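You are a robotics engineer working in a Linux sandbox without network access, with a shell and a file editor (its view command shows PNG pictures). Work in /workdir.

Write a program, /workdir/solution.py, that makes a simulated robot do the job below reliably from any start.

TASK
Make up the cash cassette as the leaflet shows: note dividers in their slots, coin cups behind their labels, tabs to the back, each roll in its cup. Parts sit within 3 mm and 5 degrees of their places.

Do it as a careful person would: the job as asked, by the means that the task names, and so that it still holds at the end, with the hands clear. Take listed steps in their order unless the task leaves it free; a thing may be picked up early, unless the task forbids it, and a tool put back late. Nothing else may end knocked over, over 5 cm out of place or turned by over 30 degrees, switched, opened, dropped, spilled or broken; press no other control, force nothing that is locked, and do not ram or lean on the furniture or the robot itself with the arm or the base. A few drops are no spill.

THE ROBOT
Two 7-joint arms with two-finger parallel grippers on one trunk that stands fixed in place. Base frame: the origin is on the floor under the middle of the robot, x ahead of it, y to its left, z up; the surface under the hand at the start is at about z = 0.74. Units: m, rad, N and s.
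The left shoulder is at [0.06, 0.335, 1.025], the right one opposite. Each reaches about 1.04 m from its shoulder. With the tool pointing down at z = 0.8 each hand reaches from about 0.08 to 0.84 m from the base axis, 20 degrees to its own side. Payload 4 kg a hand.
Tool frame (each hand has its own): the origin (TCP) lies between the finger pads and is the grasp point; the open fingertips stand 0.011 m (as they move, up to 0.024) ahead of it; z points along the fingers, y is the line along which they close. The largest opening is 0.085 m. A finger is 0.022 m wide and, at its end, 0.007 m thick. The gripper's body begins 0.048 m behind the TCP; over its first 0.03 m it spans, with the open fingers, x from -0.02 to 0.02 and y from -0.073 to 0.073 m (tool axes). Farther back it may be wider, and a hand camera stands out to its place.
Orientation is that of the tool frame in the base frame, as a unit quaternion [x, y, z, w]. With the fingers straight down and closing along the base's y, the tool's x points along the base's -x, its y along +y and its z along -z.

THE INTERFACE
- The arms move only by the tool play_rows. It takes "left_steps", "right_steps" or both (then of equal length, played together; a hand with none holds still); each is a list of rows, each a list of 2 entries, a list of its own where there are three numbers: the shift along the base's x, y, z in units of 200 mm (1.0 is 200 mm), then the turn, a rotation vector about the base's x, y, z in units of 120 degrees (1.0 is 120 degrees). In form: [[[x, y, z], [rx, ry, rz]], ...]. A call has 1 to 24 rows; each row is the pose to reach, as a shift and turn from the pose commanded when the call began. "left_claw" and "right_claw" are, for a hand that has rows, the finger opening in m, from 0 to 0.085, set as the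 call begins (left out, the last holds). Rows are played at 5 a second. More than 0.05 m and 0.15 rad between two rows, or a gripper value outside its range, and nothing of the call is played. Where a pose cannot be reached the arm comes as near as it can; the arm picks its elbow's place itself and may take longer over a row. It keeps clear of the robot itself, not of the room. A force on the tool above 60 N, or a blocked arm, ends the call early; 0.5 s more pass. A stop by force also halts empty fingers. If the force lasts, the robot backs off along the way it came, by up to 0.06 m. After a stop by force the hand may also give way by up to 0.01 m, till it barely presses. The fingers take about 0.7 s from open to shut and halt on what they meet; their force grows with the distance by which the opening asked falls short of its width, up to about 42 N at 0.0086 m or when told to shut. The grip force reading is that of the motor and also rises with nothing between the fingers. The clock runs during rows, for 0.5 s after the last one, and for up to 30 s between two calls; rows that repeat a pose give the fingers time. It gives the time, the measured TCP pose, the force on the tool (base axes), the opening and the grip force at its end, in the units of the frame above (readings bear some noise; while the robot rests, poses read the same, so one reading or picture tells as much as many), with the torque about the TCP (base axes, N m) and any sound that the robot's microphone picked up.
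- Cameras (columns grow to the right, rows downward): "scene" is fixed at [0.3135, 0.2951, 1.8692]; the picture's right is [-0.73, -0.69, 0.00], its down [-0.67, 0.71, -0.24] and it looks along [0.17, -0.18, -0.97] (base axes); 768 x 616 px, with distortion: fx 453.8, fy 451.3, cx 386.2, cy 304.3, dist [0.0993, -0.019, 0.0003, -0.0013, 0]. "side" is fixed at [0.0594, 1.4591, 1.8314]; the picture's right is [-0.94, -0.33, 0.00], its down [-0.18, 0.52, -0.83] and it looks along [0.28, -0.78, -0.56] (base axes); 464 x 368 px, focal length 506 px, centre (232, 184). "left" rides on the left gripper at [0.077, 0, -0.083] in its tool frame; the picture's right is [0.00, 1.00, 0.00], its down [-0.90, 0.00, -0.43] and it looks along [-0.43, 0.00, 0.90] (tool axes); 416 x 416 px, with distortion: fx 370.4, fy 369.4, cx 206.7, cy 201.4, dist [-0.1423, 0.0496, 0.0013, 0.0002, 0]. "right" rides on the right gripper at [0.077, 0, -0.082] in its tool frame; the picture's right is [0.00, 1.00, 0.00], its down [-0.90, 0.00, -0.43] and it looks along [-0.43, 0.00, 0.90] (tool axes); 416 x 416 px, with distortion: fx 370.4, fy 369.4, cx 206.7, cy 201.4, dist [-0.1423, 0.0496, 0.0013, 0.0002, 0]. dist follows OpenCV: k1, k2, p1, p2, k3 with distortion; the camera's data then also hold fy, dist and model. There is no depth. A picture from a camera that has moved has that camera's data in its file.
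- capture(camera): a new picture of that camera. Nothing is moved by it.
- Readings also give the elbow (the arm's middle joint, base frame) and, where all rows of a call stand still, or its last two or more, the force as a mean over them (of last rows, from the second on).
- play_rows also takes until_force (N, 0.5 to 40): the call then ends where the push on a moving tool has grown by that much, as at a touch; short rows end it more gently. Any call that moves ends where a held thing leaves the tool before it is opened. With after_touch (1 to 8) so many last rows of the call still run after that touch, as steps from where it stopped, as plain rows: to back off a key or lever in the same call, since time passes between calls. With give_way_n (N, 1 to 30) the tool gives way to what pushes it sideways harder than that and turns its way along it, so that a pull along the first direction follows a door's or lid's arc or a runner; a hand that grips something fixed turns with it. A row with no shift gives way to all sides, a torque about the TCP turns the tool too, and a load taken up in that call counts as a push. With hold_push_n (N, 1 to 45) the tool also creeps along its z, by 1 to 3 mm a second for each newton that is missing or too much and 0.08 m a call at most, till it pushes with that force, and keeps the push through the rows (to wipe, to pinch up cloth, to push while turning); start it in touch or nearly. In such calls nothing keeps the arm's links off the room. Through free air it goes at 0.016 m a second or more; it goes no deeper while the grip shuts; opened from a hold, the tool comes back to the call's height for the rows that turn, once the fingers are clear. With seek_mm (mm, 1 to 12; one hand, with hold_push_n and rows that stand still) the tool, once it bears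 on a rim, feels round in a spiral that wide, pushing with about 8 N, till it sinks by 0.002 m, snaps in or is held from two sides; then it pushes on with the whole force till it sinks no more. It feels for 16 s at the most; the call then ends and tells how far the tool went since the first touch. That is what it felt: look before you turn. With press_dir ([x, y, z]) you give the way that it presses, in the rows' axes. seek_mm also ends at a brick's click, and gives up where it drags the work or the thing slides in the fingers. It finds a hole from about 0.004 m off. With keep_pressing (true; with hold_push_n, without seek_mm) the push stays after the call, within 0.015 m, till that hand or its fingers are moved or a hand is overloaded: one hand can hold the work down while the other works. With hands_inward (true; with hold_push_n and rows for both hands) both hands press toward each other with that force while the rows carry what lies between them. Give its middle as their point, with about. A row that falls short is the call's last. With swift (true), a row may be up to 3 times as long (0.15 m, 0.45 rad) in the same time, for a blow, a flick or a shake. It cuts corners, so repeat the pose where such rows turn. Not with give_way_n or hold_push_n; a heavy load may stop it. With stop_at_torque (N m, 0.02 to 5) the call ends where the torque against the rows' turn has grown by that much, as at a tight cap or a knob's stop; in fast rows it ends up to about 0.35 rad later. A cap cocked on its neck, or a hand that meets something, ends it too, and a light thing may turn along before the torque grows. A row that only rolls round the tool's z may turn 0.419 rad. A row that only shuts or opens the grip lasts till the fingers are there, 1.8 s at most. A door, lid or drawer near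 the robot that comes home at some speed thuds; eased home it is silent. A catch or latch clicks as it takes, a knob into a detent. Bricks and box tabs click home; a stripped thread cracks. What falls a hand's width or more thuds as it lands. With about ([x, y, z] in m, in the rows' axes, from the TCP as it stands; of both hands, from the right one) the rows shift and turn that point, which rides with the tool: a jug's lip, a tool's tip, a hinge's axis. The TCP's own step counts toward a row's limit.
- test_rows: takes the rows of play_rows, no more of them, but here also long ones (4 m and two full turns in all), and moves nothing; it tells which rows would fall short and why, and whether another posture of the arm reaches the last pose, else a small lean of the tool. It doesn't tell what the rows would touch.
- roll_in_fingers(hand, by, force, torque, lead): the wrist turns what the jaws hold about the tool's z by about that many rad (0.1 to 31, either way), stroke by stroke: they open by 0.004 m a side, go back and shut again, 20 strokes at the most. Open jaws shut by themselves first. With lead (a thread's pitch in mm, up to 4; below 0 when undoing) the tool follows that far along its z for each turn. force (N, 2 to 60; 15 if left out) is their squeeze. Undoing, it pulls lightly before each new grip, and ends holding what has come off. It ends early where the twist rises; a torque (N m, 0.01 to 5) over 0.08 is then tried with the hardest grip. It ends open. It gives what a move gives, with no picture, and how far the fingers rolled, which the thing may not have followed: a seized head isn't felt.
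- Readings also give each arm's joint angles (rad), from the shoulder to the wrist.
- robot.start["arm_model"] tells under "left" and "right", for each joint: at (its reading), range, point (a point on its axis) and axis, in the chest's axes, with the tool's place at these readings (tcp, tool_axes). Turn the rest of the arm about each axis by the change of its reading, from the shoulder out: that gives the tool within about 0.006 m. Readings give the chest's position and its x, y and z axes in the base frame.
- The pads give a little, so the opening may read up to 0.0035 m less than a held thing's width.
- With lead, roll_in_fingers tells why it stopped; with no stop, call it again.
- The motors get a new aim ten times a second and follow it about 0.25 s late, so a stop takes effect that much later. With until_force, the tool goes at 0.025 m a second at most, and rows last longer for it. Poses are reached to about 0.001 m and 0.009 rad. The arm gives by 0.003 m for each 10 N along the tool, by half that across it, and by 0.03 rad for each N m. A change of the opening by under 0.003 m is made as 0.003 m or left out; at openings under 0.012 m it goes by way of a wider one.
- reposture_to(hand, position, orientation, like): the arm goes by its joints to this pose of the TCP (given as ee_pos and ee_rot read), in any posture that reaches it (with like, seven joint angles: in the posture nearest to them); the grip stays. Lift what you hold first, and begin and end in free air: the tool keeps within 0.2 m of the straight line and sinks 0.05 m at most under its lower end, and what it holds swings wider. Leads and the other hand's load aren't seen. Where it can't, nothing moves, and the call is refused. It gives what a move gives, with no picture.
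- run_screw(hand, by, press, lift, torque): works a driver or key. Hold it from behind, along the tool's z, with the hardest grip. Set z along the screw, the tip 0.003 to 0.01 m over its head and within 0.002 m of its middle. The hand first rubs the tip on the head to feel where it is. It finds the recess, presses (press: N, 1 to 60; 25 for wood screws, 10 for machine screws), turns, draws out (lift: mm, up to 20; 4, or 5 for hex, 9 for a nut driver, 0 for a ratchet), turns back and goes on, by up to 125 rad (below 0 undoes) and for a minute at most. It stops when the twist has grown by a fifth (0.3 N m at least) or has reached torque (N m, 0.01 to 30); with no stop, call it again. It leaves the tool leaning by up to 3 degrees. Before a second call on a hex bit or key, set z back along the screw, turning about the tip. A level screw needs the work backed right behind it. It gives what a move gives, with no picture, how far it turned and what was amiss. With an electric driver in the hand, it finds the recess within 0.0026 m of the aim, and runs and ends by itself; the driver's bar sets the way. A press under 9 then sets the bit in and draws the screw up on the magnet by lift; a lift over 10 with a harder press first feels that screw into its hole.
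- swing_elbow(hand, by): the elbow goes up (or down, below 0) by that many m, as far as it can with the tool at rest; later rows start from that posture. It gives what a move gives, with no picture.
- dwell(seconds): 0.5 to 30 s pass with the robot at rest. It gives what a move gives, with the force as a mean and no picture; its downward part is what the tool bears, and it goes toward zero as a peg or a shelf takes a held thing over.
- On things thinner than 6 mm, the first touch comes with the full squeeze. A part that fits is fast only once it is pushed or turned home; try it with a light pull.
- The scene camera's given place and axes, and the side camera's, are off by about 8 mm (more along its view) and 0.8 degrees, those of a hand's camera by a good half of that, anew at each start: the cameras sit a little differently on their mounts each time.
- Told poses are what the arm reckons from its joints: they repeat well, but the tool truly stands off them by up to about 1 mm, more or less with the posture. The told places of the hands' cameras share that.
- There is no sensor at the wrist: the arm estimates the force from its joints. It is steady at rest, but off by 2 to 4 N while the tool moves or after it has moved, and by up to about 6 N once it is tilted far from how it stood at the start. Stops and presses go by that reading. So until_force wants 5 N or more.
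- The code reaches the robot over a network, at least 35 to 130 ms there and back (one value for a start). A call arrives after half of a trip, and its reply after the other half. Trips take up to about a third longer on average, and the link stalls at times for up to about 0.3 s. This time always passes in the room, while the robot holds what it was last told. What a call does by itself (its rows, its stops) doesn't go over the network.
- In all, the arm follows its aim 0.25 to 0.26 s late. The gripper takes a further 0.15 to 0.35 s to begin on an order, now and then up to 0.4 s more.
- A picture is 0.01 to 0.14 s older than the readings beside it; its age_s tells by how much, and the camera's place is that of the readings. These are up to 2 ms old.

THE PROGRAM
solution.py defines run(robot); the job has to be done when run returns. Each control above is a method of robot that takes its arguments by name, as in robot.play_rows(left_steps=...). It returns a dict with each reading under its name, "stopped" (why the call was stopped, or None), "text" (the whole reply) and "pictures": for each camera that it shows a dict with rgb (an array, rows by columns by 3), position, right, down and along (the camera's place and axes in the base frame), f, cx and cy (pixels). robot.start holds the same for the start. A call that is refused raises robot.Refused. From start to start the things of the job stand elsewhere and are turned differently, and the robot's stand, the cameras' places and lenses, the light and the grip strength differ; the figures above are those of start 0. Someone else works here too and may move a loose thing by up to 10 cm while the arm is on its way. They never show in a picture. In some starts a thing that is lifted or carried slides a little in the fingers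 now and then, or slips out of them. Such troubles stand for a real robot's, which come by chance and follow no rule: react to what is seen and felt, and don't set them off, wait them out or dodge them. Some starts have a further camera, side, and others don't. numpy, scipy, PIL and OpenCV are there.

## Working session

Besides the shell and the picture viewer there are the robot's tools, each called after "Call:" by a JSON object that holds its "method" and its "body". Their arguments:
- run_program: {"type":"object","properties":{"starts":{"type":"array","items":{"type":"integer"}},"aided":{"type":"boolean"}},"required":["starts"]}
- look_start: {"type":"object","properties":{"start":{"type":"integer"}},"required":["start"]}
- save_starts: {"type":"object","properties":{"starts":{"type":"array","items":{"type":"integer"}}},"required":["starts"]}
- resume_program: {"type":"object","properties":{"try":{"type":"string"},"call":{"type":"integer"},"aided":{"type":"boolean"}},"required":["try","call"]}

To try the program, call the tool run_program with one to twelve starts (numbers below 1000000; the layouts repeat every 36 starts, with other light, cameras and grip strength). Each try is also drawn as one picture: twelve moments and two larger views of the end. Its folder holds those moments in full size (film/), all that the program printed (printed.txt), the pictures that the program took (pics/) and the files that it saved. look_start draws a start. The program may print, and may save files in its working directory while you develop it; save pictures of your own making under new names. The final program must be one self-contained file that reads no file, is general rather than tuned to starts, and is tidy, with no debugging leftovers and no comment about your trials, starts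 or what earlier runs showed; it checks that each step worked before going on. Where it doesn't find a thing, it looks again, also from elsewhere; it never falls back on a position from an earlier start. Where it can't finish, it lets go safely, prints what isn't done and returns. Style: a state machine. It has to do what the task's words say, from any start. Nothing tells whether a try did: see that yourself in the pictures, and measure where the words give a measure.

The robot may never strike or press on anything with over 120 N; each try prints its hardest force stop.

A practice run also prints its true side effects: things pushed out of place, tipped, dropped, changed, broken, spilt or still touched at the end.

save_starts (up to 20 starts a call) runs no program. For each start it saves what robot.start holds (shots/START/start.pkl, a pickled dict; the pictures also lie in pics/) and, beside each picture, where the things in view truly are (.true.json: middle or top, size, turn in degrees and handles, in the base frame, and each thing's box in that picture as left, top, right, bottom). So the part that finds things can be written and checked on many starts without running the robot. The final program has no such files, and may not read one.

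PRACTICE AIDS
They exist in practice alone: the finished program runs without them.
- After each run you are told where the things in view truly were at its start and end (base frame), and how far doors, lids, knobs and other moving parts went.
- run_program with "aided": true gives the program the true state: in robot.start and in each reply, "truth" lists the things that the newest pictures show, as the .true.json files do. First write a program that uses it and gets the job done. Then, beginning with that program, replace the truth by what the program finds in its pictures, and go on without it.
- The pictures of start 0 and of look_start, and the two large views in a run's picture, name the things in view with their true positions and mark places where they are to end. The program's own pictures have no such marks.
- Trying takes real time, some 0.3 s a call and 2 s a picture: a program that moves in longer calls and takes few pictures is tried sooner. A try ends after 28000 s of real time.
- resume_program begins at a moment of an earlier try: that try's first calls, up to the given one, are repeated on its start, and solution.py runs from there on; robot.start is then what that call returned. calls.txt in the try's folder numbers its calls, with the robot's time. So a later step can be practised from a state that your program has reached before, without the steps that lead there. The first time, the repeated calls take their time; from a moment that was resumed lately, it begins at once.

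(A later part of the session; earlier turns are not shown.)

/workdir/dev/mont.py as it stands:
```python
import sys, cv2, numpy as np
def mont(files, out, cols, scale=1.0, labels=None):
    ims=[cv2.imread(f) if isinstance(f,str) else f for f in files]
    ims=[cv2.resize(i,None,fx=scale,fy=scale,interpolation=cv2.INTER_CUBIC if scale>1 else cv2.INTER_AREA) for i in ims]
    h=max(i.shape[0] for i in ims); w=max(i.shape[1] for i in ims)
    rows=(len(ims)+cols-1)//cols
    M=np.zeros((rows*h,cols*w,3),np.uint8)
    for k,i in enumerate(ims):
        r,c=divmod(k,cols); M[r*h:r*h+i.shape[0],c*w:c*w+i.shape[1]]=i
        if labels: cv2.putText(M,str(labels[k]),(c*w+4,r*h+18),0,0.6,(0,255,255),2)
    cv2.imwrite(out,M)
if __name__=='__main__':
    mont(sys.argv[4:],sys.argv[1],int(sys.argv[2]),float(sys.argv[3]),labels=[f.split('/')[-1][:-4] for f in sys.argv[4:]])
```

```bash
cd /workdir && cat src/60_scene* src/70_planning*
```

```text
# ---------------------------------------------------------------- what is known of the table

TABLE_TOP = np.array([box(-2000, 2000, -2000, 2000, -100, 0)])
LEAFLET = np.array([box(0, 300, -215, 360, 0, 300)])  # all the room that it may take up
LEAFLET_FOOT = shift(180 * MM) @ turn(y=18 * DEG)
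MAT_CELL = np.array([box(-55, 55, -26, 26, 0, 8.5)])
ON_MAT = 9.7 * MM
SNUG = np.array([2 * MM, 2 * MM, 1.5 * MM, 0.4 * DEG, 0.4 * DEG, 0.4 * DEG])


def loaded_rack(slots):
    return Solid([*RACK.boxes, *(carry(slot, DIVIDER.boxes[0]) for slot in slots)])


class Scene:
    def __init__(self, cassette, bays):
        self.cassette = cassette
        dividers = [Divider(name, cassette @ shift(SLOT_MIDDLE * MM, y * MM, (FLOOR + 24) * MM))
                    for name, y in zip(("right", "middle", "left"), SLOT_SIDES[::-1])]
        cups = [Cup(coin, cassette @ shift(BAY_MIDDLE * MM, BAY_SIDES[bay] * MM, FLOOR * MM))
                for coin, bay in enumerate(bays)]
        self.things = dividers + cups + [Roll(coin, cup) for coin, cup in enumerate(cups)]
        self.racked = dict(zip(dividers, RACK_SLOTS))
        self.rack = self.rack_home = None
        self.rack_missing = True
        self.mat = []

    def parts(self, *without):
        """The shapes that may hide something, with their poses."""
        parts = [(thing.shape, thing.pose) for thing in self.things
                 if thing.pose is not None and thing not in without]
        if self.rack is not None and RACK not in without:
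            parts.append((RACK, self.rack))
        return parts if CASSETTE in without else parts + [(CASSETTE, self.cassette)]

    def bulk(self, *without):
        """All that a hand has to keep clear of."""
        return Bulk([(shape.boxes, pose) for shape, pose in self.parts(*without)]
                    + [(MAT_CELL, pose) for pose in self.mat]
                    + [(RIBS.boxes, self.cassette), (TABLE_TOP, self.cassette),
                       (LEAFLET, self.cassette @ LEAFLET_FOOT)])

    def anchor(self, view, *held):
        """Shift a view so that the cassette shows in its known place, and give that shift."""
        fit = refine([view], CASSETTE, self.cassette, SNUG, self.parts(CASSETTE) + list(held), (5, 3, 2, 2))
        if fit.quality < 0.45 or apart(fit.pose, self.cassette)[0] > 4 * MM:
            return np.eye(4)
        correction = self.cassette @ inverse(fit.pose)
        view.told, view.tool = correction @ view.told, correction @ view.tool
        return correction

    def update(self, view, things):
        """Follow those of the things that should show in the view, and look for the missing ones."""
        if any(thing in self.racked for thing in things):
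            self.follow_rack(view)
        things = [thing for thing in things if thing not in self.racked]
        for thing in things:
            if thing.pose is not None and view.shows(carry(thing.pose, thing.shape.core)).all():
                fit = thing.fit([view], thing.pose, FLAT * 0.6, self.parts(thing))
                thing.missing = fit.quality < thing.sure - 0.08 or thing.tint(view, fit.pose) < 0.25
                if not thing.missing:
                    thing.pose = fit.pose
        sightings = [(merit, thing, pose) for thing in things if thing.missing
                     for merit, pose in self._sightings(view, thing)]
        for _, thing, pose in sorted(sightings, key=lambda sighting: -sighting[0]):
            if thing.missing and self._is_vacant(thing, pose):
                thing.pose, thing.missing = pose, False
                if isinstance(thing, Roll) and not thing.tries:
                    self.mat.append(shift(*pose[:2, 3], TABLE) @ turn(z=heading(pose)))

    def _sightings(self, view, thing):
        ground = TABLE + ON_MAT * isinstance(thing, Roll)
        stances = [raised(stance, ground - thing.foot(stance)) for stance in thing.stances]
        known = [(other.shape, other.pose) for other in self.things if not other.missing]
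        for pose in candidates(view, thing.shape, thing.colour, stances, 5, thing.turns, known):
            fit = thing.fit([view], pose, FLAT * 0.7, known)
            tint = thing.tint(view, fit.pose)
            if fit.quality > thing.sure and fit.share > 0.7 and tint > 0.3:
                yield fit.quality * (0.5 + tint), fit.pose

    def _is_vacant(self, thing, pose):
        ahead, aside, _ = carry(inverse(self.cassette), pose[:3, 3])
        return -0.2 < ahead < 0.4 and abs(aside) < 0.75 and not any(
            inside(carry(inverse(other.pose) @ pose, thing.shape.core), other.shape.bounds[None]).mean() > 0.3
            for other in self.things if not other.missing)

    def follow_rack(self, view):
        """Find the rack by its outline with the dividers that stand in it."""
        shape, others = loaded_rack(self.racked.values()), self.parts(RACK, *self.racked)
        fits = [] if self.rack is None else [locate([view], shape, self.rack, FLAT, others)]
        if not fits or fits[0].quality < 0.72:
            fits += [locate([view], shape, pose, FLAT * 0.7, others)
                     for pose in candidates(view, shape, DARK, [shift(z=TABLE) @ HALF_TURN], 5, 18, others)]
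        fits = [fit for fit in fits if fit.share > 0.7 and fit.quality > 0.6]
        self.rack_missing = not fits
        if fits:
            self.rack = max(fits, key=lambda fit: fit.quality).pose
        for divider, slot in self.racked.items():
            divider.missing = self.rack_missing
            if fits:
                divider.pose = self.rack @ slot


def find_cassette(view):
    span = np.array([15 * MM, 15 * MM, 15 * MM, 0, 0, 6 * DEG])
    fits = [locate([view], CASSETTE, pose, span, slack=FREE)
            for pose in candidates(view, CASSETTE, DARK, [shift(z=TABLE)], 3, 36, tile=140)]
    if fits:
        best = max(fits, key=lambda fit: fit.quality)
        fits += [locate([view], CASSETTE, best.pose @ shift(y=y * MM), span / 2, slack=FREE) for y in (44, -44)]
    fits = [fit for fit in fits if fit.quality > 0.55 and fit.share > 0.4]
    return max(fits, key=lambda fit: fit.quality).pose if fits else None


def white_of(view, cassette):
    """The colour of white: its cast from the cassette's grey floor, its brightness from the table."""
    floor = carry(cassette, lattice(box(0, 100, -160, 160, FLOOR, FLOOR), (9, 15, 1)))
    grey = np.median(view.colours(view.project(floor)), 0)
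    return (grey * np.percentile((view.rgb / grey).max(2), 90)).astype(np.float32)


def read_labels(views, cassette):
    """For each coin its bay. The labels have the cups' colours; of the two pale ones, 1 ct has dark print."""
    costs = []
    for label in LABELS:
        points = carry(cassette, lattice(label, (9, 21, 1)))
        paper = np.abs(np.arange(len(points)) % 21 - 10) > 8
        view = max(views, key=lambda view: view.shows(points).mean() - apart(view.pose, cassette)[0] / 10)
        rgb = view.colours(view.project(points)) / view.mount.white
        hue, saturation, _ = cv2.cvtColor(rgb.mean(0)[None, None], cv2.COLOR_RGB2HSV)[0, 0]
        ink = rgb.mean(1).reshape(9, 21)[2:7, 4:17].mean() / rgb[paper].mean() - 1
        costs.append([saturation * 5 + ink, saturation * 5 - ink]
                     + [abs(wrap(hue - np.mean(hues), 360)) / 30 * min(saturation * 5, 1) for hues in HUES])
    return linear_sum_assignment(np.transpose(costs))[1]


# ---------------------------------------------------------------- planning

HOVER = 45 * MM                # above a grasp, for the last look
CARRY_HEIGHT = TABLE + 0.068   # of a load's foot: above the tabs and the dividers
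CLEAR_HEIGHT = TABLE + 0.10    # of an empty hand's TCP
GAP = 0.8 * MM


@dataclass
class Plan:
    arm: Arm
    grasp: Grasp
    goal: np.ndarray
    cost: float


def grasping_boxes(grasp):
    return np.vstack([hand_boxes(grasp.opening), finger_boxes(grasp.width)])


def release_height(bulk, boxes, tool, most):
    """How far above that pose the hand has to stay to be clear of everything, or None."""
    for height in np.arange(0, most + 1e-6, 0.5 * MM):
        if bulk.room(boxes, raised(tool, height), UP * HOVER) > GAP:
            return height
    return None


def plan_move(arm, thing, pose, goals, bulk):
    """The easiest grasp by which the arm can take the thing at the pose and leave it at one of the goals."""
    def strain(place, grasp):
        tool = place @ grasp.pose
        return max(arm.strain(tool), arm.strain(raised(tool, max(CARRY_HEIGHT - thing.foot(place), HOVER))))

    options = [Plan(arm, grasp, goal, grasp.cost + taking + strain(goal, grasp))
               for grasp in thing.grasps() for taking in [strain(pose, grasp)] if taking < np.inf
               for goal in goals]
    itself, best = Bulk([(thing.shape.boxes, np.eye(4))]), None
    for plan in sorted(options, key=lambda plan: plan.cost):
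        if plan.cost >= (best.cost if best else np.inf):
            break
        grasp, boxes = plan.grasp, grasping_boxes(plan.grasp)
        room = bulk.room(boxes, pose @ grasp.pose, UP * HOVER, enough=4 * MM)
        if room < GAP or itself.room(hand_boxes(grasp.opening), grasp.pose) < GAP:
            continue
        height = release_height(bulk, boxes, plan.goal @ grasp.pose, thing.drop)
        if height is not None:
            plan.cost += (4 * MM - room) / (3 * MM) + height / (6 * MM)
            if not best or plan.cost < best.cost:
                best = plan
    return best


@dataclass
class Shove:
    """Two spread fingers go down beside the rack, then drive it ahead of them along an arc."""
    path: list
    opening: float
    end: np.ndarray


def arc(rack, length, angle):
    """The rack's poses along an arc that begins across its slots; its y points away from the robot."""
    return [rack @ turn(z=angle * part / 2) @ shift(y=length * part * np.sinc(angle * part / 2 / np.pi))
            @ turn(z=angle * part / 2) for part in np.linspace(0, 1, 5)]


def shoves(arm, scene, poses, pull, aside):
    """The ways to pull the rack by its farthest divider, or to push it by its body, through the poses."""
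    others = scene.bulk(RACK, *scene.racked)
    for pitch, height in itertools.product(np.arange(0, 51, 5) * DEG, (0,) if pull else (4 * MM, 10.5 * MM)):
        if pull:
            opening, back = WIDE, 9 * MM
            edge = (aside, max(slot[1, 3] for slot in scene.racked.values()) + 1.5 * MM, 53 * MM)
            touch = (-11 * MM, 0, tip_reach(opening) - 16 * MM)
        else:
            opening, back = 0.074, -4 * MM
            edge = (0, RACK.bounds[0, 1], height + 22 * MM * np.sin(pitch))
            touch = (11 * MM, 0, tip_reach(opening))
            if edge[2] > RACK.bounds[1, 2] - 2.5 * MM:
                continue
        hold = frame(edge) @ attitude(np.pi / 2, pitch) @ inverse(frame(touch))
        path = [pose @ hold for pose in [poses[0] @ shift(y=back)] + poses]
        if all(arm.strain(raised(tool, lift)) < 1 for tool in path for lift in (0, 0.08)) and all(
                others.room(hand_boxes(opening), tool, UP * HOVER) > 1.5 * MM for tool in path):
            yield Shove(path, opening, poses[-1])


def plan_pull(arm, scene):
    """The least pull that brings the dividers in the rack within reach, or else nearest to it."""
    others, boxes = scene.bulk(RACK, *scene.racked), loaded_rack(scene.racked.values()).boxes
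    options = [(length * MM, angle * DEG) for length in range(10, 121, 5) for angle in range(-60, 61, 5)
               if abs(angle * DEG) * 33 <= length]
    for length, angle in sorted(options, key=lambda option: np.hypot(option[0] / 0.05, option[1] / 0.4)):
        poses = arc(scene.rack, -length, angle)
        if any(others.room(boxes, raised(pose, 2.5 * MM)) < 2 * MM for pose in poses[1:]):
            continue
        short = arc(scene.rack, 7 * MM - length, angle * 0.85)[-1]
        if all(plan_move(arm, divider, short @ slot, divider.twins(divider.seat), others)
               for divider, slot in reversed(scene.racked.items())):
            aside = np.clip(-angle / length * 0.0015, -25 * MM, 25 * MM)
            for shove in shoves(arm, scene, poses, True, aside):
                return shove
    return None


def rack_astray(scene, rack):
    """How far the rack is from where it was found: 1 is 5 cm or 30 degrees."""
    return np.linalg.norm(np.array(apart(rack, scene.rack_home)) / (0.05, 30 * DEG))


def plan_push(arm, scene):
    """The push that brings the empty rack nearest to where it was found."""
    options = [arc(scene.rack, length * MM, angle * DEG) for length in range(10, 141, 5)
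               for angle in range(-60, 61, 3) if abs(angle * DEG) * 55 <= length]
    for poses in sorted(options, key=lambda poses: rack_astray(scene, poses[-1]))[:60]:
        if rack_astray(scene, poses[-1]) < rack_astray(scene, scene.rack) - 0.1:
            for shove in shoves(arm, scene, poses, False, 0):
                return shove
    return None
```

```bash
cd /workdir && cat src/80_job*; cat dev/build.sh dev/lg
```

```text
# ---------------------------------------------------------------- the state machine

class State(Enum):
    SET_UP = auto()
    CHOOSE = auto()
    FIND = auto()
    PLAN = auto()
    PULL_RACK = auto()
    GRASP = auto()
    CARRY = auto()
    ALIGN = auto()
    LOWER = auto()
    RELEASE = auto()
    CHECK = auto()
    INSPECT = auto()
    RETURN_RACK = auto()
    FINISH = auto()
    DONE = auto()


MOST_TRIES = 8
LANE = 70 * MM  # this far behind the cassette's middle a hand passes the leaflet
CASSETTE_SPOTS = [(0.58, 0.0), (0.5, 0.15), (0.5, -0.15), (0.66, 0.0)]
CALIBRATION_VIEWS = [  # x and y of the spot on the cassette, distance, spin, pitch
    (-0.08, 0.06, 0.28, 70, 0), (-0.08, 0.06, 0.26, 0, 0), (-0.08, 0.06, 0.28, -100, 0),
    (-0.08, -0.06, 0.22, 0, 30), (0.04, 0.06, 0.26, 0, 30)]
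SEARCH_SPOTS = {"left": [(0.0, 0.36), (0.12, 0.36), (-0.08, 0.5), (0.1, 0.55), (-0.08, 0.25), (0.0, 0.05)],
                "right": [(-0.04, -0.32), (0.17, -0.31), (-0.06, -0.47), (0.12, -0.48), (0.05, -0.22), (0.0, -0.05)]}


def at_least(pose, height):
    return raised(pose, max(height - pose[2, 3], 0))


class Job:
    def __init__(self, robot):
        readings = dict(robot.start)
        self.robot = robot
        self.arms = {name: Arm(robot, name, readings) for name in ("left", "right")}
        self.arm = self.arms["right"]
        self.scene = self.thing = self.plan = self.view = None
        self.grip = None              # the tool's pose in the frame of the thing that it holds
        self.correction = np.eye(4)   # from the tool's told pose to its pose as seen on the cassette
        self.blocked = self.inspections = self.pushes = 0

    def run(self):
        state = State.SET_UP
        while state is not State.DONE:
            state = getattr(self, "on_" + state.name.lower())()

    # ------------------------------------------------------------ moving and looking

    def other(self, arm):
        return self.arms["left" if arm.name == "right" else "right"]

    def travel(self, arm, goal, height=CLEAR_HEIGHT, **options):
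        """Go up, across and down, round the front of the leaflet."""
        start, end, corners_ = at_least(arm.pose, height), at_least(goal, height), []
        if self.scene and abs(start[1, 3] - end[1, 3]) > 0.12:
            lane = self.scene.cassette[0, 3] + LANE
            corners_ = [shift(lane - pose[0, 3]) @ pose for pose in (start, end) if pose[0, 3] > lane + 0.02]
        return arm.move(start, *corners_, end, goal, **options)

    def park(self, arm):
        if apart(arm.pose, arm.rest)[0] > 0.02:
            self.travel(arm, arm.rest)
        if arm.is_twisted():
            arm.straighten(arm.rest)

    def use(self, arm):
        self.park(self.other(arm))
        self.arm = arm

    def look_at(self, arm, target, distance, spin=0.0):
        """A picture from as nearly straight above as the arm can manage."""
        leaflet = Bulk([(LEAFLET, self.scene.cassette @ LEAFLET_FOOT)])
        options = [(abs(pitch - 20) / 40 + abs(more) / 40, arm.viewpoint(target, distance, spin + more * DEG, pitch * DEG))
                   for pitch in range(-10, 61, 10) for more in (0, 30, -30)]
        _, pose = min(options, key=lambda option: option[0] + arm.strain(option[1])
                      + 100 * (leaflet.room(hand_boxes(WIDE), option[1]) < 0))
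        self.travel(arm, pose, claw=WIDE)
        return arm.look()

    def search(self, arm, things, distance=0.43):
        """Look over the table from one spot after another until none of the things is missing."""
        for x, y in SEARCH_SPOTS[arm.name]:
            if any(thing.missing for thing in things):
                self.use(arm)
                self.scene.update(self.look_at(arm, carry(self.scene.cassette, (x, y, 0.02)), distance), things)

    def calibrate_camera(self, arm):
        """Find the cassette, and by views of it how the hand's camera sits; gives its pose and the views."""
        for x, y in CASSETTE_SPOTS:
            self.travel(arm, arm.viewpoint(np.array([x, y, TABLE + 0.02]), 0.46, 0, 25 * DEG), claw=WIDE)
            views = [arm.look()]
            cassette = find_cassette(views[0])
            if cassette is None:
                continue
            cassette = shift(*cassette[:2, 3], TABLE) @ turn(z=heading(cassette))
            for x, y, distance, spin, pitch in CALIBRATION_VIEWS:
                spot = carry(cassette, (x, y * arm.side, 0.02))
                self.travel(arm, arm.viewpoint(spot, distance, spin * DEG * arm.side, pitch * DEG))
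                views.append(arm.look())
            span = np.array([20 * MM, 20 * MM, 10 * MM, 0, 0, 1.5 * DEG])
            fits = [locate([view], CASSETTE, cassette, span, slack=FREE) for view in views]
            for _ in range(2):
                cassette = calibrate(views, [fit.pose for fit in fits])
                fits = [refine([view], CASSETTE, cassette, FREE) for view in views]
            if np.median([refine([view], CASSETTE, cassette, SNUG / 10).quality for view in views]) > 0.55:
                arm.mount.white = white_of(views[0], cassette)
                return cassette, views
            arm.mount.error = np.eye(4)
        return None, []

    def side_view(self, pose):
        """A divider shows only its edge to the hand that holds it, so the other hand looks at its face."""
        helper = self.other(self.arm)
        self.travel(helper, helper.viewpoint(pose[:3, 3], 0.32, 110 * DEG * helper.side, -25 * DEG), claw=WIDE)
        return helper.look()

    def measure(self, pose, span, slack):
        """Fit the present thing near that pose, and in the same pictures the cassette."""
        views = [self.arm.look()] + ([self.side_view(self.thing.seat)] if isinstance(self.thing, Divider) else [])
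        self.thing.pose = pose
        self.correction, *_ = [self.scene.anchor(view) for view in views]
        self.view = views[0]
        return self.thing.fit(views, pose, span, self.scene.parts(self.thing), slack)

    def holds(self):
        return -4 * MM < self.arm.opening - self.plan.grasp.width < 3 * MM and self.arm.opening > 0.3 * MM

    def measure_grip(self):
        """See where the thing sits in the fingers; it can slide only in the plane of the pads."""
        across = np.abs(self.grip[:3, 1]) > 0.7
        span = np.r_[10 * MM * ~across, 10 * DEG * across]
        fit = self.measure(self.correction @ self.arm.pose @ inverse(self.grip), span, span + FREE / 10)
        if fit.quality > 0.45:
            self.thing.pose, self.grip = fit.pose, inverse(fit.pose) @ self.view.tool
        return fit.quality > 0.45

    def over_goal(self, height):
        """The tool's told pose at which the thing is that high above its goal."""
        return inverse(self.correction) @ raised(self.plan.goal, height) @ self.grip

    def let_go(self):
        self.arm.set_fingers(self.plan.grasp.opening)
        self.arm.move(at_least(raised(self.arm.pose, 0.02), CLEAR_HEIGHT + 0.02), pace=STEADY)
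        self.grip = None

    # ------------------------------------------------------------ the states

    def on_set_up(self):
        for arm in self.arms.values():
            arm.straighten(arm.rest)
        for arm in self.arms.values():
            self.use(arm)
            cassette, views = self.calibrate_camera(arm)
            if cassette is None:
                return State.FINISH
            self.scene = self.scene or Scene(cassette, read_labels(views, cassette))
            self.search(arm, [thing for thing in self.scene.things if thing.hand == arm.name])
        self.scene.rack_home = self.scene.rack
        return State.CHOOSE

    def on_choose(self):
        self.thing = next((thing for thing in self.scene.things if not thing.seated), None)
        return State.FIND if self.thing else State.INSPECT

    def on_find(self):
        thing, arm = self.thing, self.arms[self.thing.hand]
        thing.tries += 1
        if thing.tries > MOST_TRIES:
            return State.RETURN_RACK
        for searcher in (arm, self.other(arm)):
            self.search(searcher, [thing], 0.43 if thing.tries % 2 else 0.33)
        if not thing.missing:
            self.use(arm)
            self.view = self.look_at(arm, carry(thing.pose, thing.shape.core).mean(0), 0.24)
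            self.scene.update(self.view, [other for other in self.scene.things if not other.seated
                                          and (other.pose is None or apart(other.pose, thing.pose)[0] < 0.2)])
        return State.FIND if thing.missing else State.PLAN

    def on_plan(self):
        thing = self.thing
        self.plan = plan_move(self.arm, thing, thing.pose, thing.twins(thing.seat), self.scene.bulk(thing))
        if self.plan:
            return State.GRASP
        return State.PULL_RACK if thing in self.scene.racked else State.FIND

    def drive_rack(self, shove):
        start = shove.path[0]
        self.travel(self.arm, raised(start, HOVER), claw=shove.opening)
        if self.arm.feel(start):
            self.arm.feel(*shove.path[1:], force=15.0)
        self.scene.rack = levelled(self.arm.pose @ inverse(shove.path[-1]) @ shove.end)
        self.scene.rack[2, 3] = TABLE
        back = self.arm.pose @ inverse(shove.path[1]) @ start
        self.arm.move(back, at_least(back, CLEAR_HEIGHT), pace=STEADY)
        self.scene.follow_rack(self.look_at(self.arm, self.scene.rack[:3, 3], 0.27))

    def on_pull_rack(self):
        shove = plan_pull(self.arm, self.scene)
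        if shove:
            self.drive_rack(shove)
        return State.FIND

    def on_grasp(self):
        arm, thing, grasp = self.arm, self.thing, self.plan.grasp
        if not self.travel(arm, raised(thing.pose @ grasp.pose, HOVER), claw=grasp.opening):
            return State.FIND
        last = arm.look()
        shape, pose, others = thing.shape, thing.pose, self.scene.parts(thing)
        if thing in self.scene.racked:
            shape, pose = loaded_rack(self.scene.racked.values()), self.scene.rack
            others = self.scene.parts(RACK, *self.scene.racked)
        fit = refine([self.view, last], shape, pose, np.array([3 * MM, 3 * MM, 3 * MM, 0, 0, 2 * DEG]), others)
        if refine([last], shape, fit.pose, SNUG / 2, others).quality < 0.45:
            return State.FIND
        thing.pose = fit.pose @ inverse(pose) @ thing.pose
        tool = thing.pose @ grasp.pose
        if arm.feel(raised(tool, HOVER * 0.8), tool) or apart(arm.pose, tool)[0] < 2 * MM:
            arm.set_fingers(0.0)
            if self.holds():
                self.grip, self.correction, self.blocked = grasp.pose, np.eye(4), 0
                return State.CARRY
        self.let_go()
        return State.FIND

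    def on_carry(self):
        arm, thing = self.arm, self.thing
        height = arm.pose[2, 3] + max(CARRY_HEIGHT - thing.foot(thing.pose), 0.01)
        if (arm.feel(raised(arm.pose, 0.02), force=15.0)
                and self.travel(arm, at_least(self.over_goal(0), height), height, pace=STEADY) and self.holds()):
            self.scene.racked.pop(thing, None)
            return State.ALIGN
        self.let_go()
        return State.FIND

    def final_height(self):
        boxes = grasping_boxes(self.plan.grasp)
        return release_height(self.scene.bulk(self.thing), boxes, self.plan.goal @ self.grip, 0.06)

    def on_align(self):
        for _ in range(4):
            if not (self.holds() and self.measure_grip()):
                self.let_go()
                return State.FIND
            mouth = TABLE + (WALL + 4) * MM - self.thing.foot(self.plan.goal)
            target = self.over_goal(max(mouth, self.final_height() + 3 * MM))
            there = np.all(np.array(apart(self.arm.pose, target)) < (1.5 * MM, 1.5 * DEG))
            self.arm.feel(at_least(target, self.arm.pose[2, 3]), target)
            if there:
                break
        return State.LOWER

    def on_lower(self):
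        start, target = self.arm.pose, self.over_goal(max(self.final_height(), 0.5 * MM))
        self.arm.feel(target, pace=CREEP * 1.5)
        if self.arm.pose[2, 3] - target[2, 3] < 3 * MM or self.blocked == 3:
            return State.RELEASE
        self.blocked += 1
        self.arm.move(start, pace=SLOW)
        return State.ALIGN

    def on_release(self):
        self.let_go()
        return State.CHECK

    def on_check(self):
        thing = self.thing
        span = np.array([10 * MM, 3 * MM, 5 * MM, 0, 5 * DEG, 0])
        fit = self.measure(self.plan.goal, span, FREE / 5)
        thing.pose, thing.seated = fit.pose, True
        return State.CHOOSE

    def on_inspect(self):
        return State.RETURN_RACK

    def on_return_rack(self):
        scene = self.scene
        if scene.rack is None or self.pushes == 3 or rack_astray(scene, scene.rack) < 0.5:
            return State.FINISH
        self.pushes += 1
        self.use(self.arms["right"])
        scene.follow_rack(self.look_at(self.arm, scene.rack[:3, 3], 0.27))
        shove = plan_push(self.arm, scene)
        if shove:
            self.drive_rack(shove)
        return State.RETURN_RACK

    def on_finish(self):
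        for arm in (self.arm, self.other(self.arm)):
            self.park(arm)
        undone = [thing.name for thing in self.scene.things if not thing.seated] if self.scene else ["everything"]
        print("Not done: " + ", ".join(undone) if undone else "The cassette is made up.")
        return State.DONE


def run(robot):
    Job(robot).run()
#!/bin/bash
cd /workdir; cat src/[0-9]*.py > solution.py
if [ "$1" != final ]; then python3 - "$1" <<'PY'
import sys
h=open('/workdir/dev/hook.py').read()
open('/workdir/solution.py','a').write(h.replace('#EXTRA',open(sys.argv[1]).read() if sys.argv[1] else ''))
PY
fi
python3 -c "import runpy; runpy.run_path('/workdir/solution.py')" && wc -l solution.py
#!/bin/bash
# usage: lg run from to
cat /workdir/runs/$1/log.txt | sed 's/  */ /g; s/\[ /[/g; s/ \]/]/g; s/stopped in row//; s/the force on the tool changed.*/force/; s/the held thing left.*/LEFT THE TOOL/; s/ cpu0\.[0-9]//' | cut -c1-${W:-150} | grep -v -E "find>PLAN|grasp>CARRY|align>LOWER|fingers [1-9]|^ [0-9a-z ]* (cup|roll|divider) err|${X:-anchor}" | awk -v a="$2" -v b="$3" '$0~a{p=1} p&&b!=""&&$0~b{exit} p{print}'
```

```bash
cd /workdir && cat dev/hook.py dev/rv.py dev/reg.py dev/sim.py dev/lib.py; ls runs; ls runs/007*; nproc; free -g
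```

```text
# ================= development hooks
import pickle as _pk, time as _time, traceback as _tb
np.set_printoptions(suppress=True,precision=1,linewidth=200)
_log=open('log.txt','w',buffering=1); _N={'view':0,'call':0,'job':None,'truth':None}
def LOG(*a): print(*a,file=_log)
_NAMES=dict(zip(COINS,['one cent','two cent','five cent','ten cent','twenty cent','fifty cent','one euro','two euro']))
def _six(p): return untwist(p)/[MM,MM,MM,DEG,DEG,DEG]
def _vs_truth(thing,pose):
    T=_N['truth']
    if not T or pose is None: return ''
    n='note divider' if isinstance(thing,Divider) else _NAMES[thing.name.rsplit(' ',1)[0]]+' '+thing.name.rsplit(' ',1)[1]
    c=carry(pose,thing.shape.bounds.mean(0)); T=[t for t in T if t['name']==n]
    if not T: return ''
    t=min(T,key=lambda t:np.linalg.norm(c-t['centre']))
    return 'err%s yaw%.0f tilt%s'%((c-t['centre'])/MM,wrap(heading(pose)/DEG-t['yaw']-90*(n[0]!='n'),thing.turns*10),t['tilt'])
class _Robot:
    def __init__(s,r): s._r=r; s.start=r.start; s.Refused=r.Refused
    def __getattr__(s,n):
        f=getattr(s._r,n)
        def g(**k):
            _N['call']+=1
            try: o=f(**k)
            except s.Refused as e: LOG('   REFUSED',n,e); raise
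            if o.get('truth'): _N['truth']=o['truth']
            if n=='capture': _N['pic']=o['pictures'][k['camera']]
            elif o.get('stopped') or 'reach' in o['text'] or 'sound' in o['text'].lower() or 'heard' in o['text'].lower():
                LOG('   #%d'%_N['call'],'STOP',o.get('stopped'),'|',' '.join(l for l in o['text'].split('\n') if not l.startswith(('left_','right_','chest','time_s')))[:300])
            if n=='reposture_to': LOG('   reposture',k['hand'])
            return o
        return g
def _wrap(cls,name,after):
    f=getattr(cls,name)
    def g(self,*a,**k):
        r=f(self,*a,**k); after(self,r,*a,**k); return r
    setattr(cls,name,g)
def _a_look(arm,v):
    _N['view']+=1; v.n=_N['view']; p=dict(_N['pic']); rgb=p.pop('rgb')
    cv2.imwrite('v%03d.jpg'%v.n,np.asarray(rgb)[...,::-1],[cv2.IMWRITE_JPEG_QUALITY,97,cv2.IMWRITE_JPEG_SAMPLING_FACTOR,cv2.IMWRITE_JPEG_SAMPLING_FACTOR_444])
    _N.setdefault('views',{})[v.n]=dict(pic=p,tool=v.tool,opening=v.opening,arm=arm.name,truth=_N['truth'],call=_N['call'])
_wrap(Arm,'look',_a_look)
def _a_feel(arm,r,*goals,**k):
    if not r: LOG('   feel stop: off',(arm.pose[:3,3]-goals[-1][:3,3])/MM,'F',arm.read('contact_force'),'w %.1f'%(arm.opening/MM))
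_wrap(Arm,'feel',_a_feel)
_wrap(Arm,'set_fingers',lambda arm,r,o:LOG('   fingers %.0f: w %.1f f %.0f F'%(o/MM,arm.opening/MM,arm.read('grip_force')),arm.read('contact_force')))
def _a_fit(t,fit,views,pose,span,others,slack=None):
    J=_N['job']
    if J.thing is t and not t.missing:
        LOG('   fit v%s q%.2f s%.2f tint%.2f d'%([v.n for v in views],fit.quality,fit.share,t.tint(views[0],fit.pose)),_six(inverse(pose)@fit.pose),_vs_truth(t,fit.pose))
        _N.setdefault('fits',[]).append(dict(views=[(v.n,v.told,v.tool) for v in views],name=t.name,start=pose,pose=fit.pose,span=span,slack=slack,q=fit.quality,poses={x.name:x.pose for x in J.scene.things},rack=J.scene.rack))
_wrap(Thing,'fit',_a_fit)
_wrap(Scene,'anchor',lambda s,c,v,*a:LOG('   anchor v%d'%v.n,_six(inverse(v.tool)@c@v.tool)))
_wrap(Scene,'follow_rack',lambda s,r,v:LOG('   rack v%d'%v.n,s.rack_missing,None if s.rack is None else _six(s.rack)[[0,1,5]],[_vs_truth(d,d.pose) for d in s.racked][:1]))
_wrap(Scene,'update',lambda s,r,v,things:any(t.missing for t in things) and LOG('   update v%d missing'%v.n,[t.name for t in things if t.missing]))
def _a_cal(J,r,arm):
    LOG('   cal',arm.name,None if r[0] is None else _six(r[0])[[0,1,5]],_six(arm.mount.error),np.round(arm.mount.white*100),r[0] is not None and read_labels(r[1],r[0]))
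_wrap(Job,'calibrate_camera',_a_cal)
def _state(name):
    f=getattr(Job,name)
    def g(J):
        t=_time.process_time(); c=_N['call']
        if name=='on_find': LOG('%s try %d #%d t%.0f'%(J.thing.name.upper(),J.thing.tries+1,c,J.arm.readings['time_s']))
        r=f(J); x=''
        if name=='on_plan' and r is State.GRASP:
            g=J.plan.grasp.pose; x='%s tip%s pitch%.0f spin%.0f>%.0f cost%.1f'%(J.plan.arm.name,carry(g,(0,0,.024))/MM,np.arcsin(g[2,0])/DEG,heading(J.thing.pose@g)/DEG,heading(J.plan.goal@g)/DEG,J.plan.cost)
        if name=='on_set_up' and J.scene: x='\n      '.join(['']+[t.name+' '+_vs_truth(t,t.pose) for t in J.scene.things if _vs_truth(t,t.pose)])
        if name=='on_check' and J.thing.pose is not None: x='off %.1f mm %.1f deg'%tuple(np.array(J.thing.off_seat())/(MM,DEG))
        if name in('on_lower','on_carry'): x='F%s w%.1f'%(J.arm.read('contact_force'),J.arm.opening/MM)+(' TWISTED %s'%J.arm.read('joint angles') if J.arm.is_twisted() else '')
        if name not in('on_choose','on_release'): LOG(' %s>%s #%d cpu%.1f'%(name[3:],r.name,_N['call'],_time.process_time()-t),x)
        if name=='on_choose' and J.thing and STOP_AT and J.thing.name==STOP_AT: return State.RETURN_RACK
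        return r
    setattr(Job,name,g)
for _n in [n for n in dir(Job) if n.startswith('on_')]: _state(_n)
STOP_AT=None
#EXTRA
def run(robot):
    J=None
    try:
        J=_N['job']=Job(_Robot(robot)); J.run()
    except Exception:
        LOG(_tb.format_exc()); print(_tb.format_exc()[-400:])
    if J and J.scene: print('t%.0f'%J.arm.readings['time_s'],'tries',{t.name:t.tries for t in J.scene.things if t.tries>1})
    _pk.dump(dict(views=_N.get('views'),fits=_N.get('fits'),cassette=J.scene and J.scene.cassette,mounts={n:(a.mount.error,a.mount.white) for n,a in J.arms.items()}),open('data.pkl','wb'))
from lib import *
class Run:
    def __init__(s,name):
        s.dir=glob.glob(f'/workdir/runs/{name}')[0]; s.d=pickle.load(open(s.dir+'/data.pkl','rb')); s.m={}
        for h,(e,w) in s.d['mounts'].items(): m=Mount(); m.error,m.white=e,w; s.m[h]=m
        s.cas=s.d['cassette']
    def view(s,n,told=None,tool=None):
        e=s.d['views'][n]; p=dict(e['pic']); p['rgb']=cv2.imread(s.dir+'/v%03d.jpg'%n)[...,::-1]
        v=View(p,s.m[e['arm']],e['tool'],e['opening']); v.raw=p['rgb']; v.n=n; v.truth=e['truth']
        if told is not None: v.told,v.tool=told,tool
        return v
    def scene(s,f):
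        sc=Scene(s.cas,range(8)); sc.rack=f['rack']
        for t in sc.things: t.pose=f['poses'][t.name]; t.missing=t.pose is None
        return sc
    def fit(s,n):
        f=[f for f in s.d['fits'] if n in [v[0] for v in f['views']]]
        if not f: return None
        f=f[-1]; sc=s.scene(f); t=[t for t in sc.things if t.name==f['name']][0]
        return f,sc,t,[s.view(*v) for v in f['views']]
if __name__=='__main__':
    R=Run(sys.argv[1]); cols,scale=int(sys.argv[2]),float(sys.argv[3]); ims=[]
    for a in sys.argv[4:]:
        n=int(a.rstrip('r')); x=None if a.endswith('r') else R.fit(n)
        if x: f,sc,t,V=x; ims.append(draw([v for v in V if v.n==n][0],[(t.shape,f['pose'])],scale,sc.parts(t)))
        else: ims.append(draw(R.view(n),[],scale))
    mont(ims,'/workdir/view/a.png',cols,1,labels=sys.argv[4:])
from rv import *
NAMES=dict(zip(COINS,['one cent','two cent','five cent','ten cent','twenty cent','fifty cent','one euro','two euro']))
def true_pose(t,v,near):
    n='note divider' if isinstance(t,Divider) else NAMES[t.name.rsplit(' ',1)[0]]+' '+t.name.rsplit(' ',1)[1]
    T=[x for x in (v.truth or []) if x['name']==n]
    if not T: return None
    x=min(T,key=lambda x:np.linalg.norm(near[:3,3]-x['centre']))
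    if abs(x['tilt']-90*isinstance(t,Roll))>1: return None
    return shift(*x['centre'])@turn(z=(x['yaw']+90*(n[0]!='n'))*DEG)@shift(*-t.shape.bounds.mean(0))
def cases(runs,kind):
    for r in runs:
        R=Run(r); seen={}
        for f in R.d['fits']:
            if kind not in f['name']: continue
            f,sc,t,V=R.fit(f['views'][0][0])
            w=V[0].opening
            if not (w<.005 or isinstance(t,Roll) and abs(w-2*t.shape.radius)<.002): continue
            seen[t.name]=seen.get(t.name,0)+1
            if seen[t.name]>3: continue
            P=true_pose(t,V[0],f['pose'])
            if P is not None: yield R,sc,t,[R.view(v.n) for v in V],P
if __name__=='__main__':
  rng=np.random.default_rng(0)
  for R,sc,t,V,P in cases(sys.argv[2:],sys.argv[1]):
    across=np.abs((inverse(P)@V[0].tool)[:3,1])>.7; span=np.r_[10*MM*~across,10*DEG*across]; o=[];t0=time.time()
    for k in range(3):
        st=P@twist(rng.uniform(-1,1,6)*span*(.1,.5,.8)[k])
        f=locate(V,t.shape,st,span,sc.parts(t),span+FREE/10,4); e=untwist(inverse(P)@f.pose)/[MM,MM,MM,DEG,DEG,DEG]
        o.append('q%.2f c%.2f %s'%(f.quality,f.clarity,' '.join('%.1f'%x for x in e[[0,2,4]])))
    print(V[0].n,t.name,' | '.join(o),'%.1fs'%((time.time()-t0)/3))
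from lib import *
L=pickle.load(open('/workdir/dev/lay.pkl','rb'))
class Fake:
    def __init__(s,S): s.start=S
    def capture(s,camera): return s.start
S=pickle.load(open(f'/workdir/shots/0/start.pkl','rb'))
arms={h:Arm(Fake(S),h,dict(S)) for h in('left','right')}
import json
def truth(k):
    T={}
    for f in glob.glob(f'/workdir/shots/{k}/pics/*.true.json'):
        for t in json.load(open(f))['things']: T[t['name'],tuple(t['centre'])]=t
    return list(T.values())
N=['one cent','two cent','five cent','ten cent','twenty cent','fifty cent','one euro','two euro']
def make(k):
    T=truth(k); c=L[k][0][:3,3].copy()
    fix={2:(-.145,-.07),5:(-.13,0),8:(-.07,-.01),26:(-.13,-.01),33:(-.08,-.01),14:(-.02,-.01)}.get(k,(0,0)); c[:2]+=fix
    c[0]=min((.5786,.6286,.6786),key=lambda x:abs(x-c[0]))
    sc=Scene(shift(c[0],c[1],TABLE),range(8))
    D=sorted([t for t in T if t['name']=='note divider'],key=lambda t:t['centre'][0])
    sc.rack=sc.rack_home=shift(*np.mean([d['centre'][:2] for d in D],0),TABLE)@turn(z=D[0]['yaw']*DEG)
    for d,s in sc.racked.items(): d.pose=sc.rack@s
    for i,n in enumerate(N):
        t=[t for t in T if t['name']==n+' cup']
        if t: sc.things[3+i].pose=shift(*t[0]['centre'][:2],TABLE)@turn(z=(t[0]['yaw']+90)*DEG)
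    grid={2:(1,1.5),6:(1,.5),4:(1,-.5),1:(1,-1.5),7:(-1,1.5),3:(-1,.5),0:(-1,-.5),5:(-1,-1.5)}
    i,t=[(i,t) for i in range(8) for t in T if t['name']==N[i]+' roll'][0]
    M=shift(*t['centre'][:2],TABLE)@turn(z=(t['yaw']+90)*DEG)@shift(-grid[i][0]*.056,-grid[i][1]*.05)
    for i in range(8):
        p=M@shift(grid[i][0]*.056,grid[i][1]*.05); sc.mat.append(p); sc.things[11+i].pose=raised(p,ON_MAT+ROLLS[i].radius)
    return sc
def desc(t,p):
    if not p: return 'NONE'
    g=p.grasp.pose; tip=carry(g,(0,0,.024))/MM
    return '%.0f,%.0f/p%.0f/s%.0f>%.0f/%.1f'%(tip[0],tip[1],np.arcsin(g[2,0])/DEG,heading(t.pose@g)/DEG,heading(p.goal@g)/DEG,p.cost)
if __name__=='__main__':
  for k in map(int,sys.argv[1:]) if len(sys.argv)>1 else range(36):
    t0=time.time(); sc=make(k); o=[]
    for t in sc.things:
        if t.pose is None: t.pose=t.seat; continue
        a=arms[t.hand]; p=plan_move(a,t,t.pose,t.twins(t.seat),sc.bulk(t))
        if not p and t in sc.racked:
            s=plan_pull(a,sc)
            if s:
                o.append('PULL %.0f/%.0f'%tuple(np.array(apart(sc.rack,s.end))/(MM,DEG))); sc.rack=s.end
                for d,sl in sc.racked.items(): d.pose=sc.rack@sl
                p=plan_move(a,t,t.pose,t.twins(t.seat),sc.bulk(t))
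        if not p or p.cost>(7.5 if isinstance(t,Roll) else 2.6): o.append(t.name.replace(' ','')[:7]+':'+desc(t,p))
        t.pose=t.seat; sc.racked.pop(t,None)
    if rack_astray(sc,sc.rack)>.5:
        s=plan_push(arms['right'],sc); o.append('PUSH %.1f>%s'%(rack_astray(sc,sc.rack),s and '%.1f'%rack_astray(sc,s.end)))
    print(k,*o,'%.0fs'%(time.time()-t0))
import glob,pickle,sys,os,time
sys.path.insert(0,'/workdir/dev')
from mont import mont
for _f in sorted(glob.glob('/workdir/src/[0-9]*.py')): exec(compile(open(_f).read(),_f,'exec'))
np.set_printoptions(suppress=True,precision=2,linewidth=200)
def loadv(run,name,mount,opening=0.085):
    p=pickle.load(open(f'/workdir/runs/{run}/{name}.pkl','rb')); v=View(p,mount)
    v.tool=v.told@inverse(frame((0.0765,0,-0.0825),Rotation.from_matrix(np.c_[[0,1,0],[-0.9025,0,-0.431],[-0.431,0,0.9025]]).as_matrix())); v.opening=opening; v.raw=p['rgb']; return v
def draw(v,items,sc=2,others=()):
    im=cv2.resize((getattr(v,'raw',v.rgb*255))[...,::-1].astype(np.uint8),None,fx=sc,fy=sc,interpolation=cv2.INTER_CUBIC)
    for sh,po in items:
        t=Trace(v,sh,po,2,others); g,w=t.matches()
        for p,gg,ww in zip(t.pixels,g,w):
            cv2.circle(im,tuple(np.rint(((p+.5)*sc-.5)*4).astype(int)),4,(0,200,0) if ww>0 and abs(gg)<1 else (255,0,255),-1,cv2.LINE_AA,2)
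    return im
003_start10
004_start10
005_start10
006_start10
006_start19
006_start22
006_start23
006_start31
006_start35
006_start7
006_start9
007_start1
007_start10
runs/007_start1:
calls.txt
data.pkl
film
film.png
log.txt
pics
printed.txt
solution.py
v001.jpg
v002.jpg
v003.jpg
v004.jpg
v005.jpg
v006.jpg
v007.jpg
v008.jpg
v009.jpg
v010.jpg
v011.jpg
v012.jpg
v013.jpg
v014.jpg
v015.jpg
v016.jpg
v017.jpg
v018.jpg
v019.jpg
v020.jpg
v021.jpg
v022.jpg
v023.jpg
v024.jpg
v025.jpg
v026.jpg
v027.jpg
v028.jpg
v029.jpg
v030.jpg
v031.jpg
v032.jpg
v033.jpg
v034.jpg
v035.jpg
v036.jpg
v037.jpg
v038.jpg
v039.jpg
v040.jpg
v041.jpg
v042.jpg
v043.jpg
v044.jpg
v045.jpg
v046.jpg
v047.jpg
v048.jpg
v049.jpg
v050.jpg
v051.jpg
v052.jpg
v053.jpg
v054.jpg
v055.jpg
v056.jpg
v057.jpg
v058.jpg
v059.jpg
v060.jpg
v061.jpg
v062.jpg
v063.jpg
v064.jpg
v065.jpg
v066.jpg
v067.jpg
v068.jpg
v069.jpg
v070.jpg
v071.jpg
v072.jpg
v073.jpg
v074.jpg
v075.jpg
v076.jpg
v077.jpg
v078.jpg
v079.jpg
v080.jpg
v081.jpg
v082.jpg
v083.jpg
v084.jpg
v085.jpg
v086.jpg
v087.jpg
v088.jpg
v089.jpg
v090.jpg
v091.jpg
v092.jpg
v093.jpg
v094.jpg
v095.jpg
v096.jpg
v097.jpg
v098.jpg
v099.jpg
v100.jpg
v101.jpg
v102.jpg
v103.jpg
v104.jpg
v105.jpg
v106.jpg
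v107.jpg
v108.jpg
v109.jpg
v110.jpg
v111.jpg
v112.jpg
v113.jpg
v114.jpg
v115.jpg
v116.jpg
v117.jpg
v118.jpg
v119.jpg
v120.jpg
v121.jpg
v122.jpg
v123.jpg
v124.jpg
v125.jpg
v126.jpg
v127.jpg
v128.jpg
v129.jpg
v130.jpg
v131.jpg
v132.jpg
v133.jpg
v134.jpg
v135.jpg
v136.jpg
v137.jpg
v138.jpg
v139.jpg
v140.jpg
v141.jpg
v142.jpg
v143.jpg
v144.jpg
v145.jpg
v146.jpg
v147.jpg
v148.jpg
v149.jpg
v150.jpg
v151.jpg
v152.jpg
v153.jpg
v154.jpg
v155.jpg
v156.jpg
v157.jpg
v158.jpg
v159.jpg
v160.jpg
v161.jpg
v162.jpg
v163.jpg
v164.jpg
v165.jpg
v166.jpg
v167.jpg
v168.jpg

runs/007_start10:
calls.txt
data.pkl
film
film.png
log.txt
pics
printed.txt
solution.py
v001.jpg
v002.jpg
v003.jpg
v004.jpg
v005.jpg
v006.jpg
v007.jpg
v008.jpg
v009.jpg
v010.jpg
v011.jpg
v012.jpg
v013.jpg
v014.jpg
v015.jpg
v016.jpg
v017.jpg
v018.jpg
v019.jpg
v020.jpg
v021.jpg
v022.jpg
v023.jpg
v024.jpg
v025.jpg
v026.jpg
v027.jpg
v028.jpg
v029.jpg
v030.jpg
v031.jpg
v032.jpg
v033.jpg
v034.jpg
v035.jpg
v036.jpg
v037.jpg
v038.jpg
v039.jpg
v040.jpg
v041.jpg
v042.jpg
v043.jpg
v044.jpg
v045.jpg
v046.jpg
v047.jpg
v048.jpg
v049.jpg
v050.jpg
v051.jpg
v052.jpg
v053.jpg
v054.jpg
v055.jpg
v056.jpg
v057.jpg
v058.jpg
v059.jpg
v060.jpg
v061.jpg
v062.jpg
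v063.jpg
v064.jpg
v065.jpg
v066.jpg
v067.jpg
v068.jpg
v069.jpg
v070.jpg
v071.jpg
v072.jpg
v073.jpg
v074.jpg
v075.jpg
v076.jpg
v077.jpg
v078.jpg
v079.jpg
v080.jpg
v081.jpg
v082.jpg
v083.jpg
v084.jpg
v085.jpg
v086.jpg
v087.jpg
v088.jpg
v089.jpg
v090.jpg
v091.jpg
v092.jpg
v093.jpg
v094.jpg
v095.jpg
v096.jpg
v097.jpg
v098.jpg
v099.jpg
v100.jpg
v101.jpg
v102.jpg
v103.jpg
v104.jpg
v105.jpg
v106.jpg
v107.jpg
v108.jpg
v109.jpg
v110.jpg
v111.jpg
v112.jpg
v113.jpg
v114.jpg
v115.jpg
v116.jpg
v117.jpg
v118.jpg
v119.jpg
v120.jpg
v121.jpg
v122.jpg
v123.jpg
v124.jpg
v125.jpg
v126.jpg
v127.jpg
v128.jpg
v129.jpg
v130.jpg
v131.jpg
v132.jpg
v133.jpg
v134.jpg
v135.jpg
v136.jpg
v137.jpg
v138.jpg
v139.jpg
v140.jpg
v141.jpg
v142.jpg
v143.jpg
v144.jpg
v145.jpg
v146.jpg
v147.jpg
v148.jpg
v149.jpg
v150.jpg
v151.jpg
v152.jpg
v153.jpg
v154.jpg
v155.jpg
v156.jpg
v157.jpg
v158.jpg
v159.jpg
v160.jpg
v161.jpg
v162.jpg
v163.jpg
v164.jpg
v165.jpg
v166.jpg
v167.jpg
v168.jpg
v169.jpg
v170.jpg
v171.jpg
v172.jpg
v173.jpg
v174.jpg
v175.jpg
v176.jpg
v177.jpg
v178.jpg
v179.jpg
v180.jpg
v181.jpg
v182.jpg
v183.jpg
v184.jpg
v185.jpg
v186.jpg
v187.jpg
v188.jpg
v189.jpg
v190.jpg
v191.jpg
v192.jpg
v193.jpg
v194.jpg
v195.jpg
v196.jpg
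v197.jpg
v198.jpg
v199.jpg
v200.jpg
v201.jpg
v202.jpg
v203.jpg
v204.jpg
v205.jpg
v206.jpg
v207.jpg
v208.jpg
v209.jpg
v210.jpg
v211.jpg
v212.jpg
v213.jpg
v214.jpg
v215.jpg
v216.jpg
v217.jpg
v218.jpg
v219.jpg
v220.jpg
v221.jpg
v222.jpg
v223.jpg
v224.jpg
v225.jpg
v226.jpg
v227.jpg
v228.jpg
v229.jpg
v230.jpg
v231.jpg
v232.jpg
v233.jpg
v234.jpg
v235.jpg
v236.jpg
v237.jpg
v238.jpg
v239.jpg
v240.jpg
v241.jpg
v242.jpg
v243.jpg
v244.jpg
v245.jpg
v246.jpg
v247.jpg
v248.jpg
v249.jpg
v250.jpg
2
               total        used        free      shared  buff/cache   available
Mem:               3           0           3           0           0           3
Swap:              0           0           0
```

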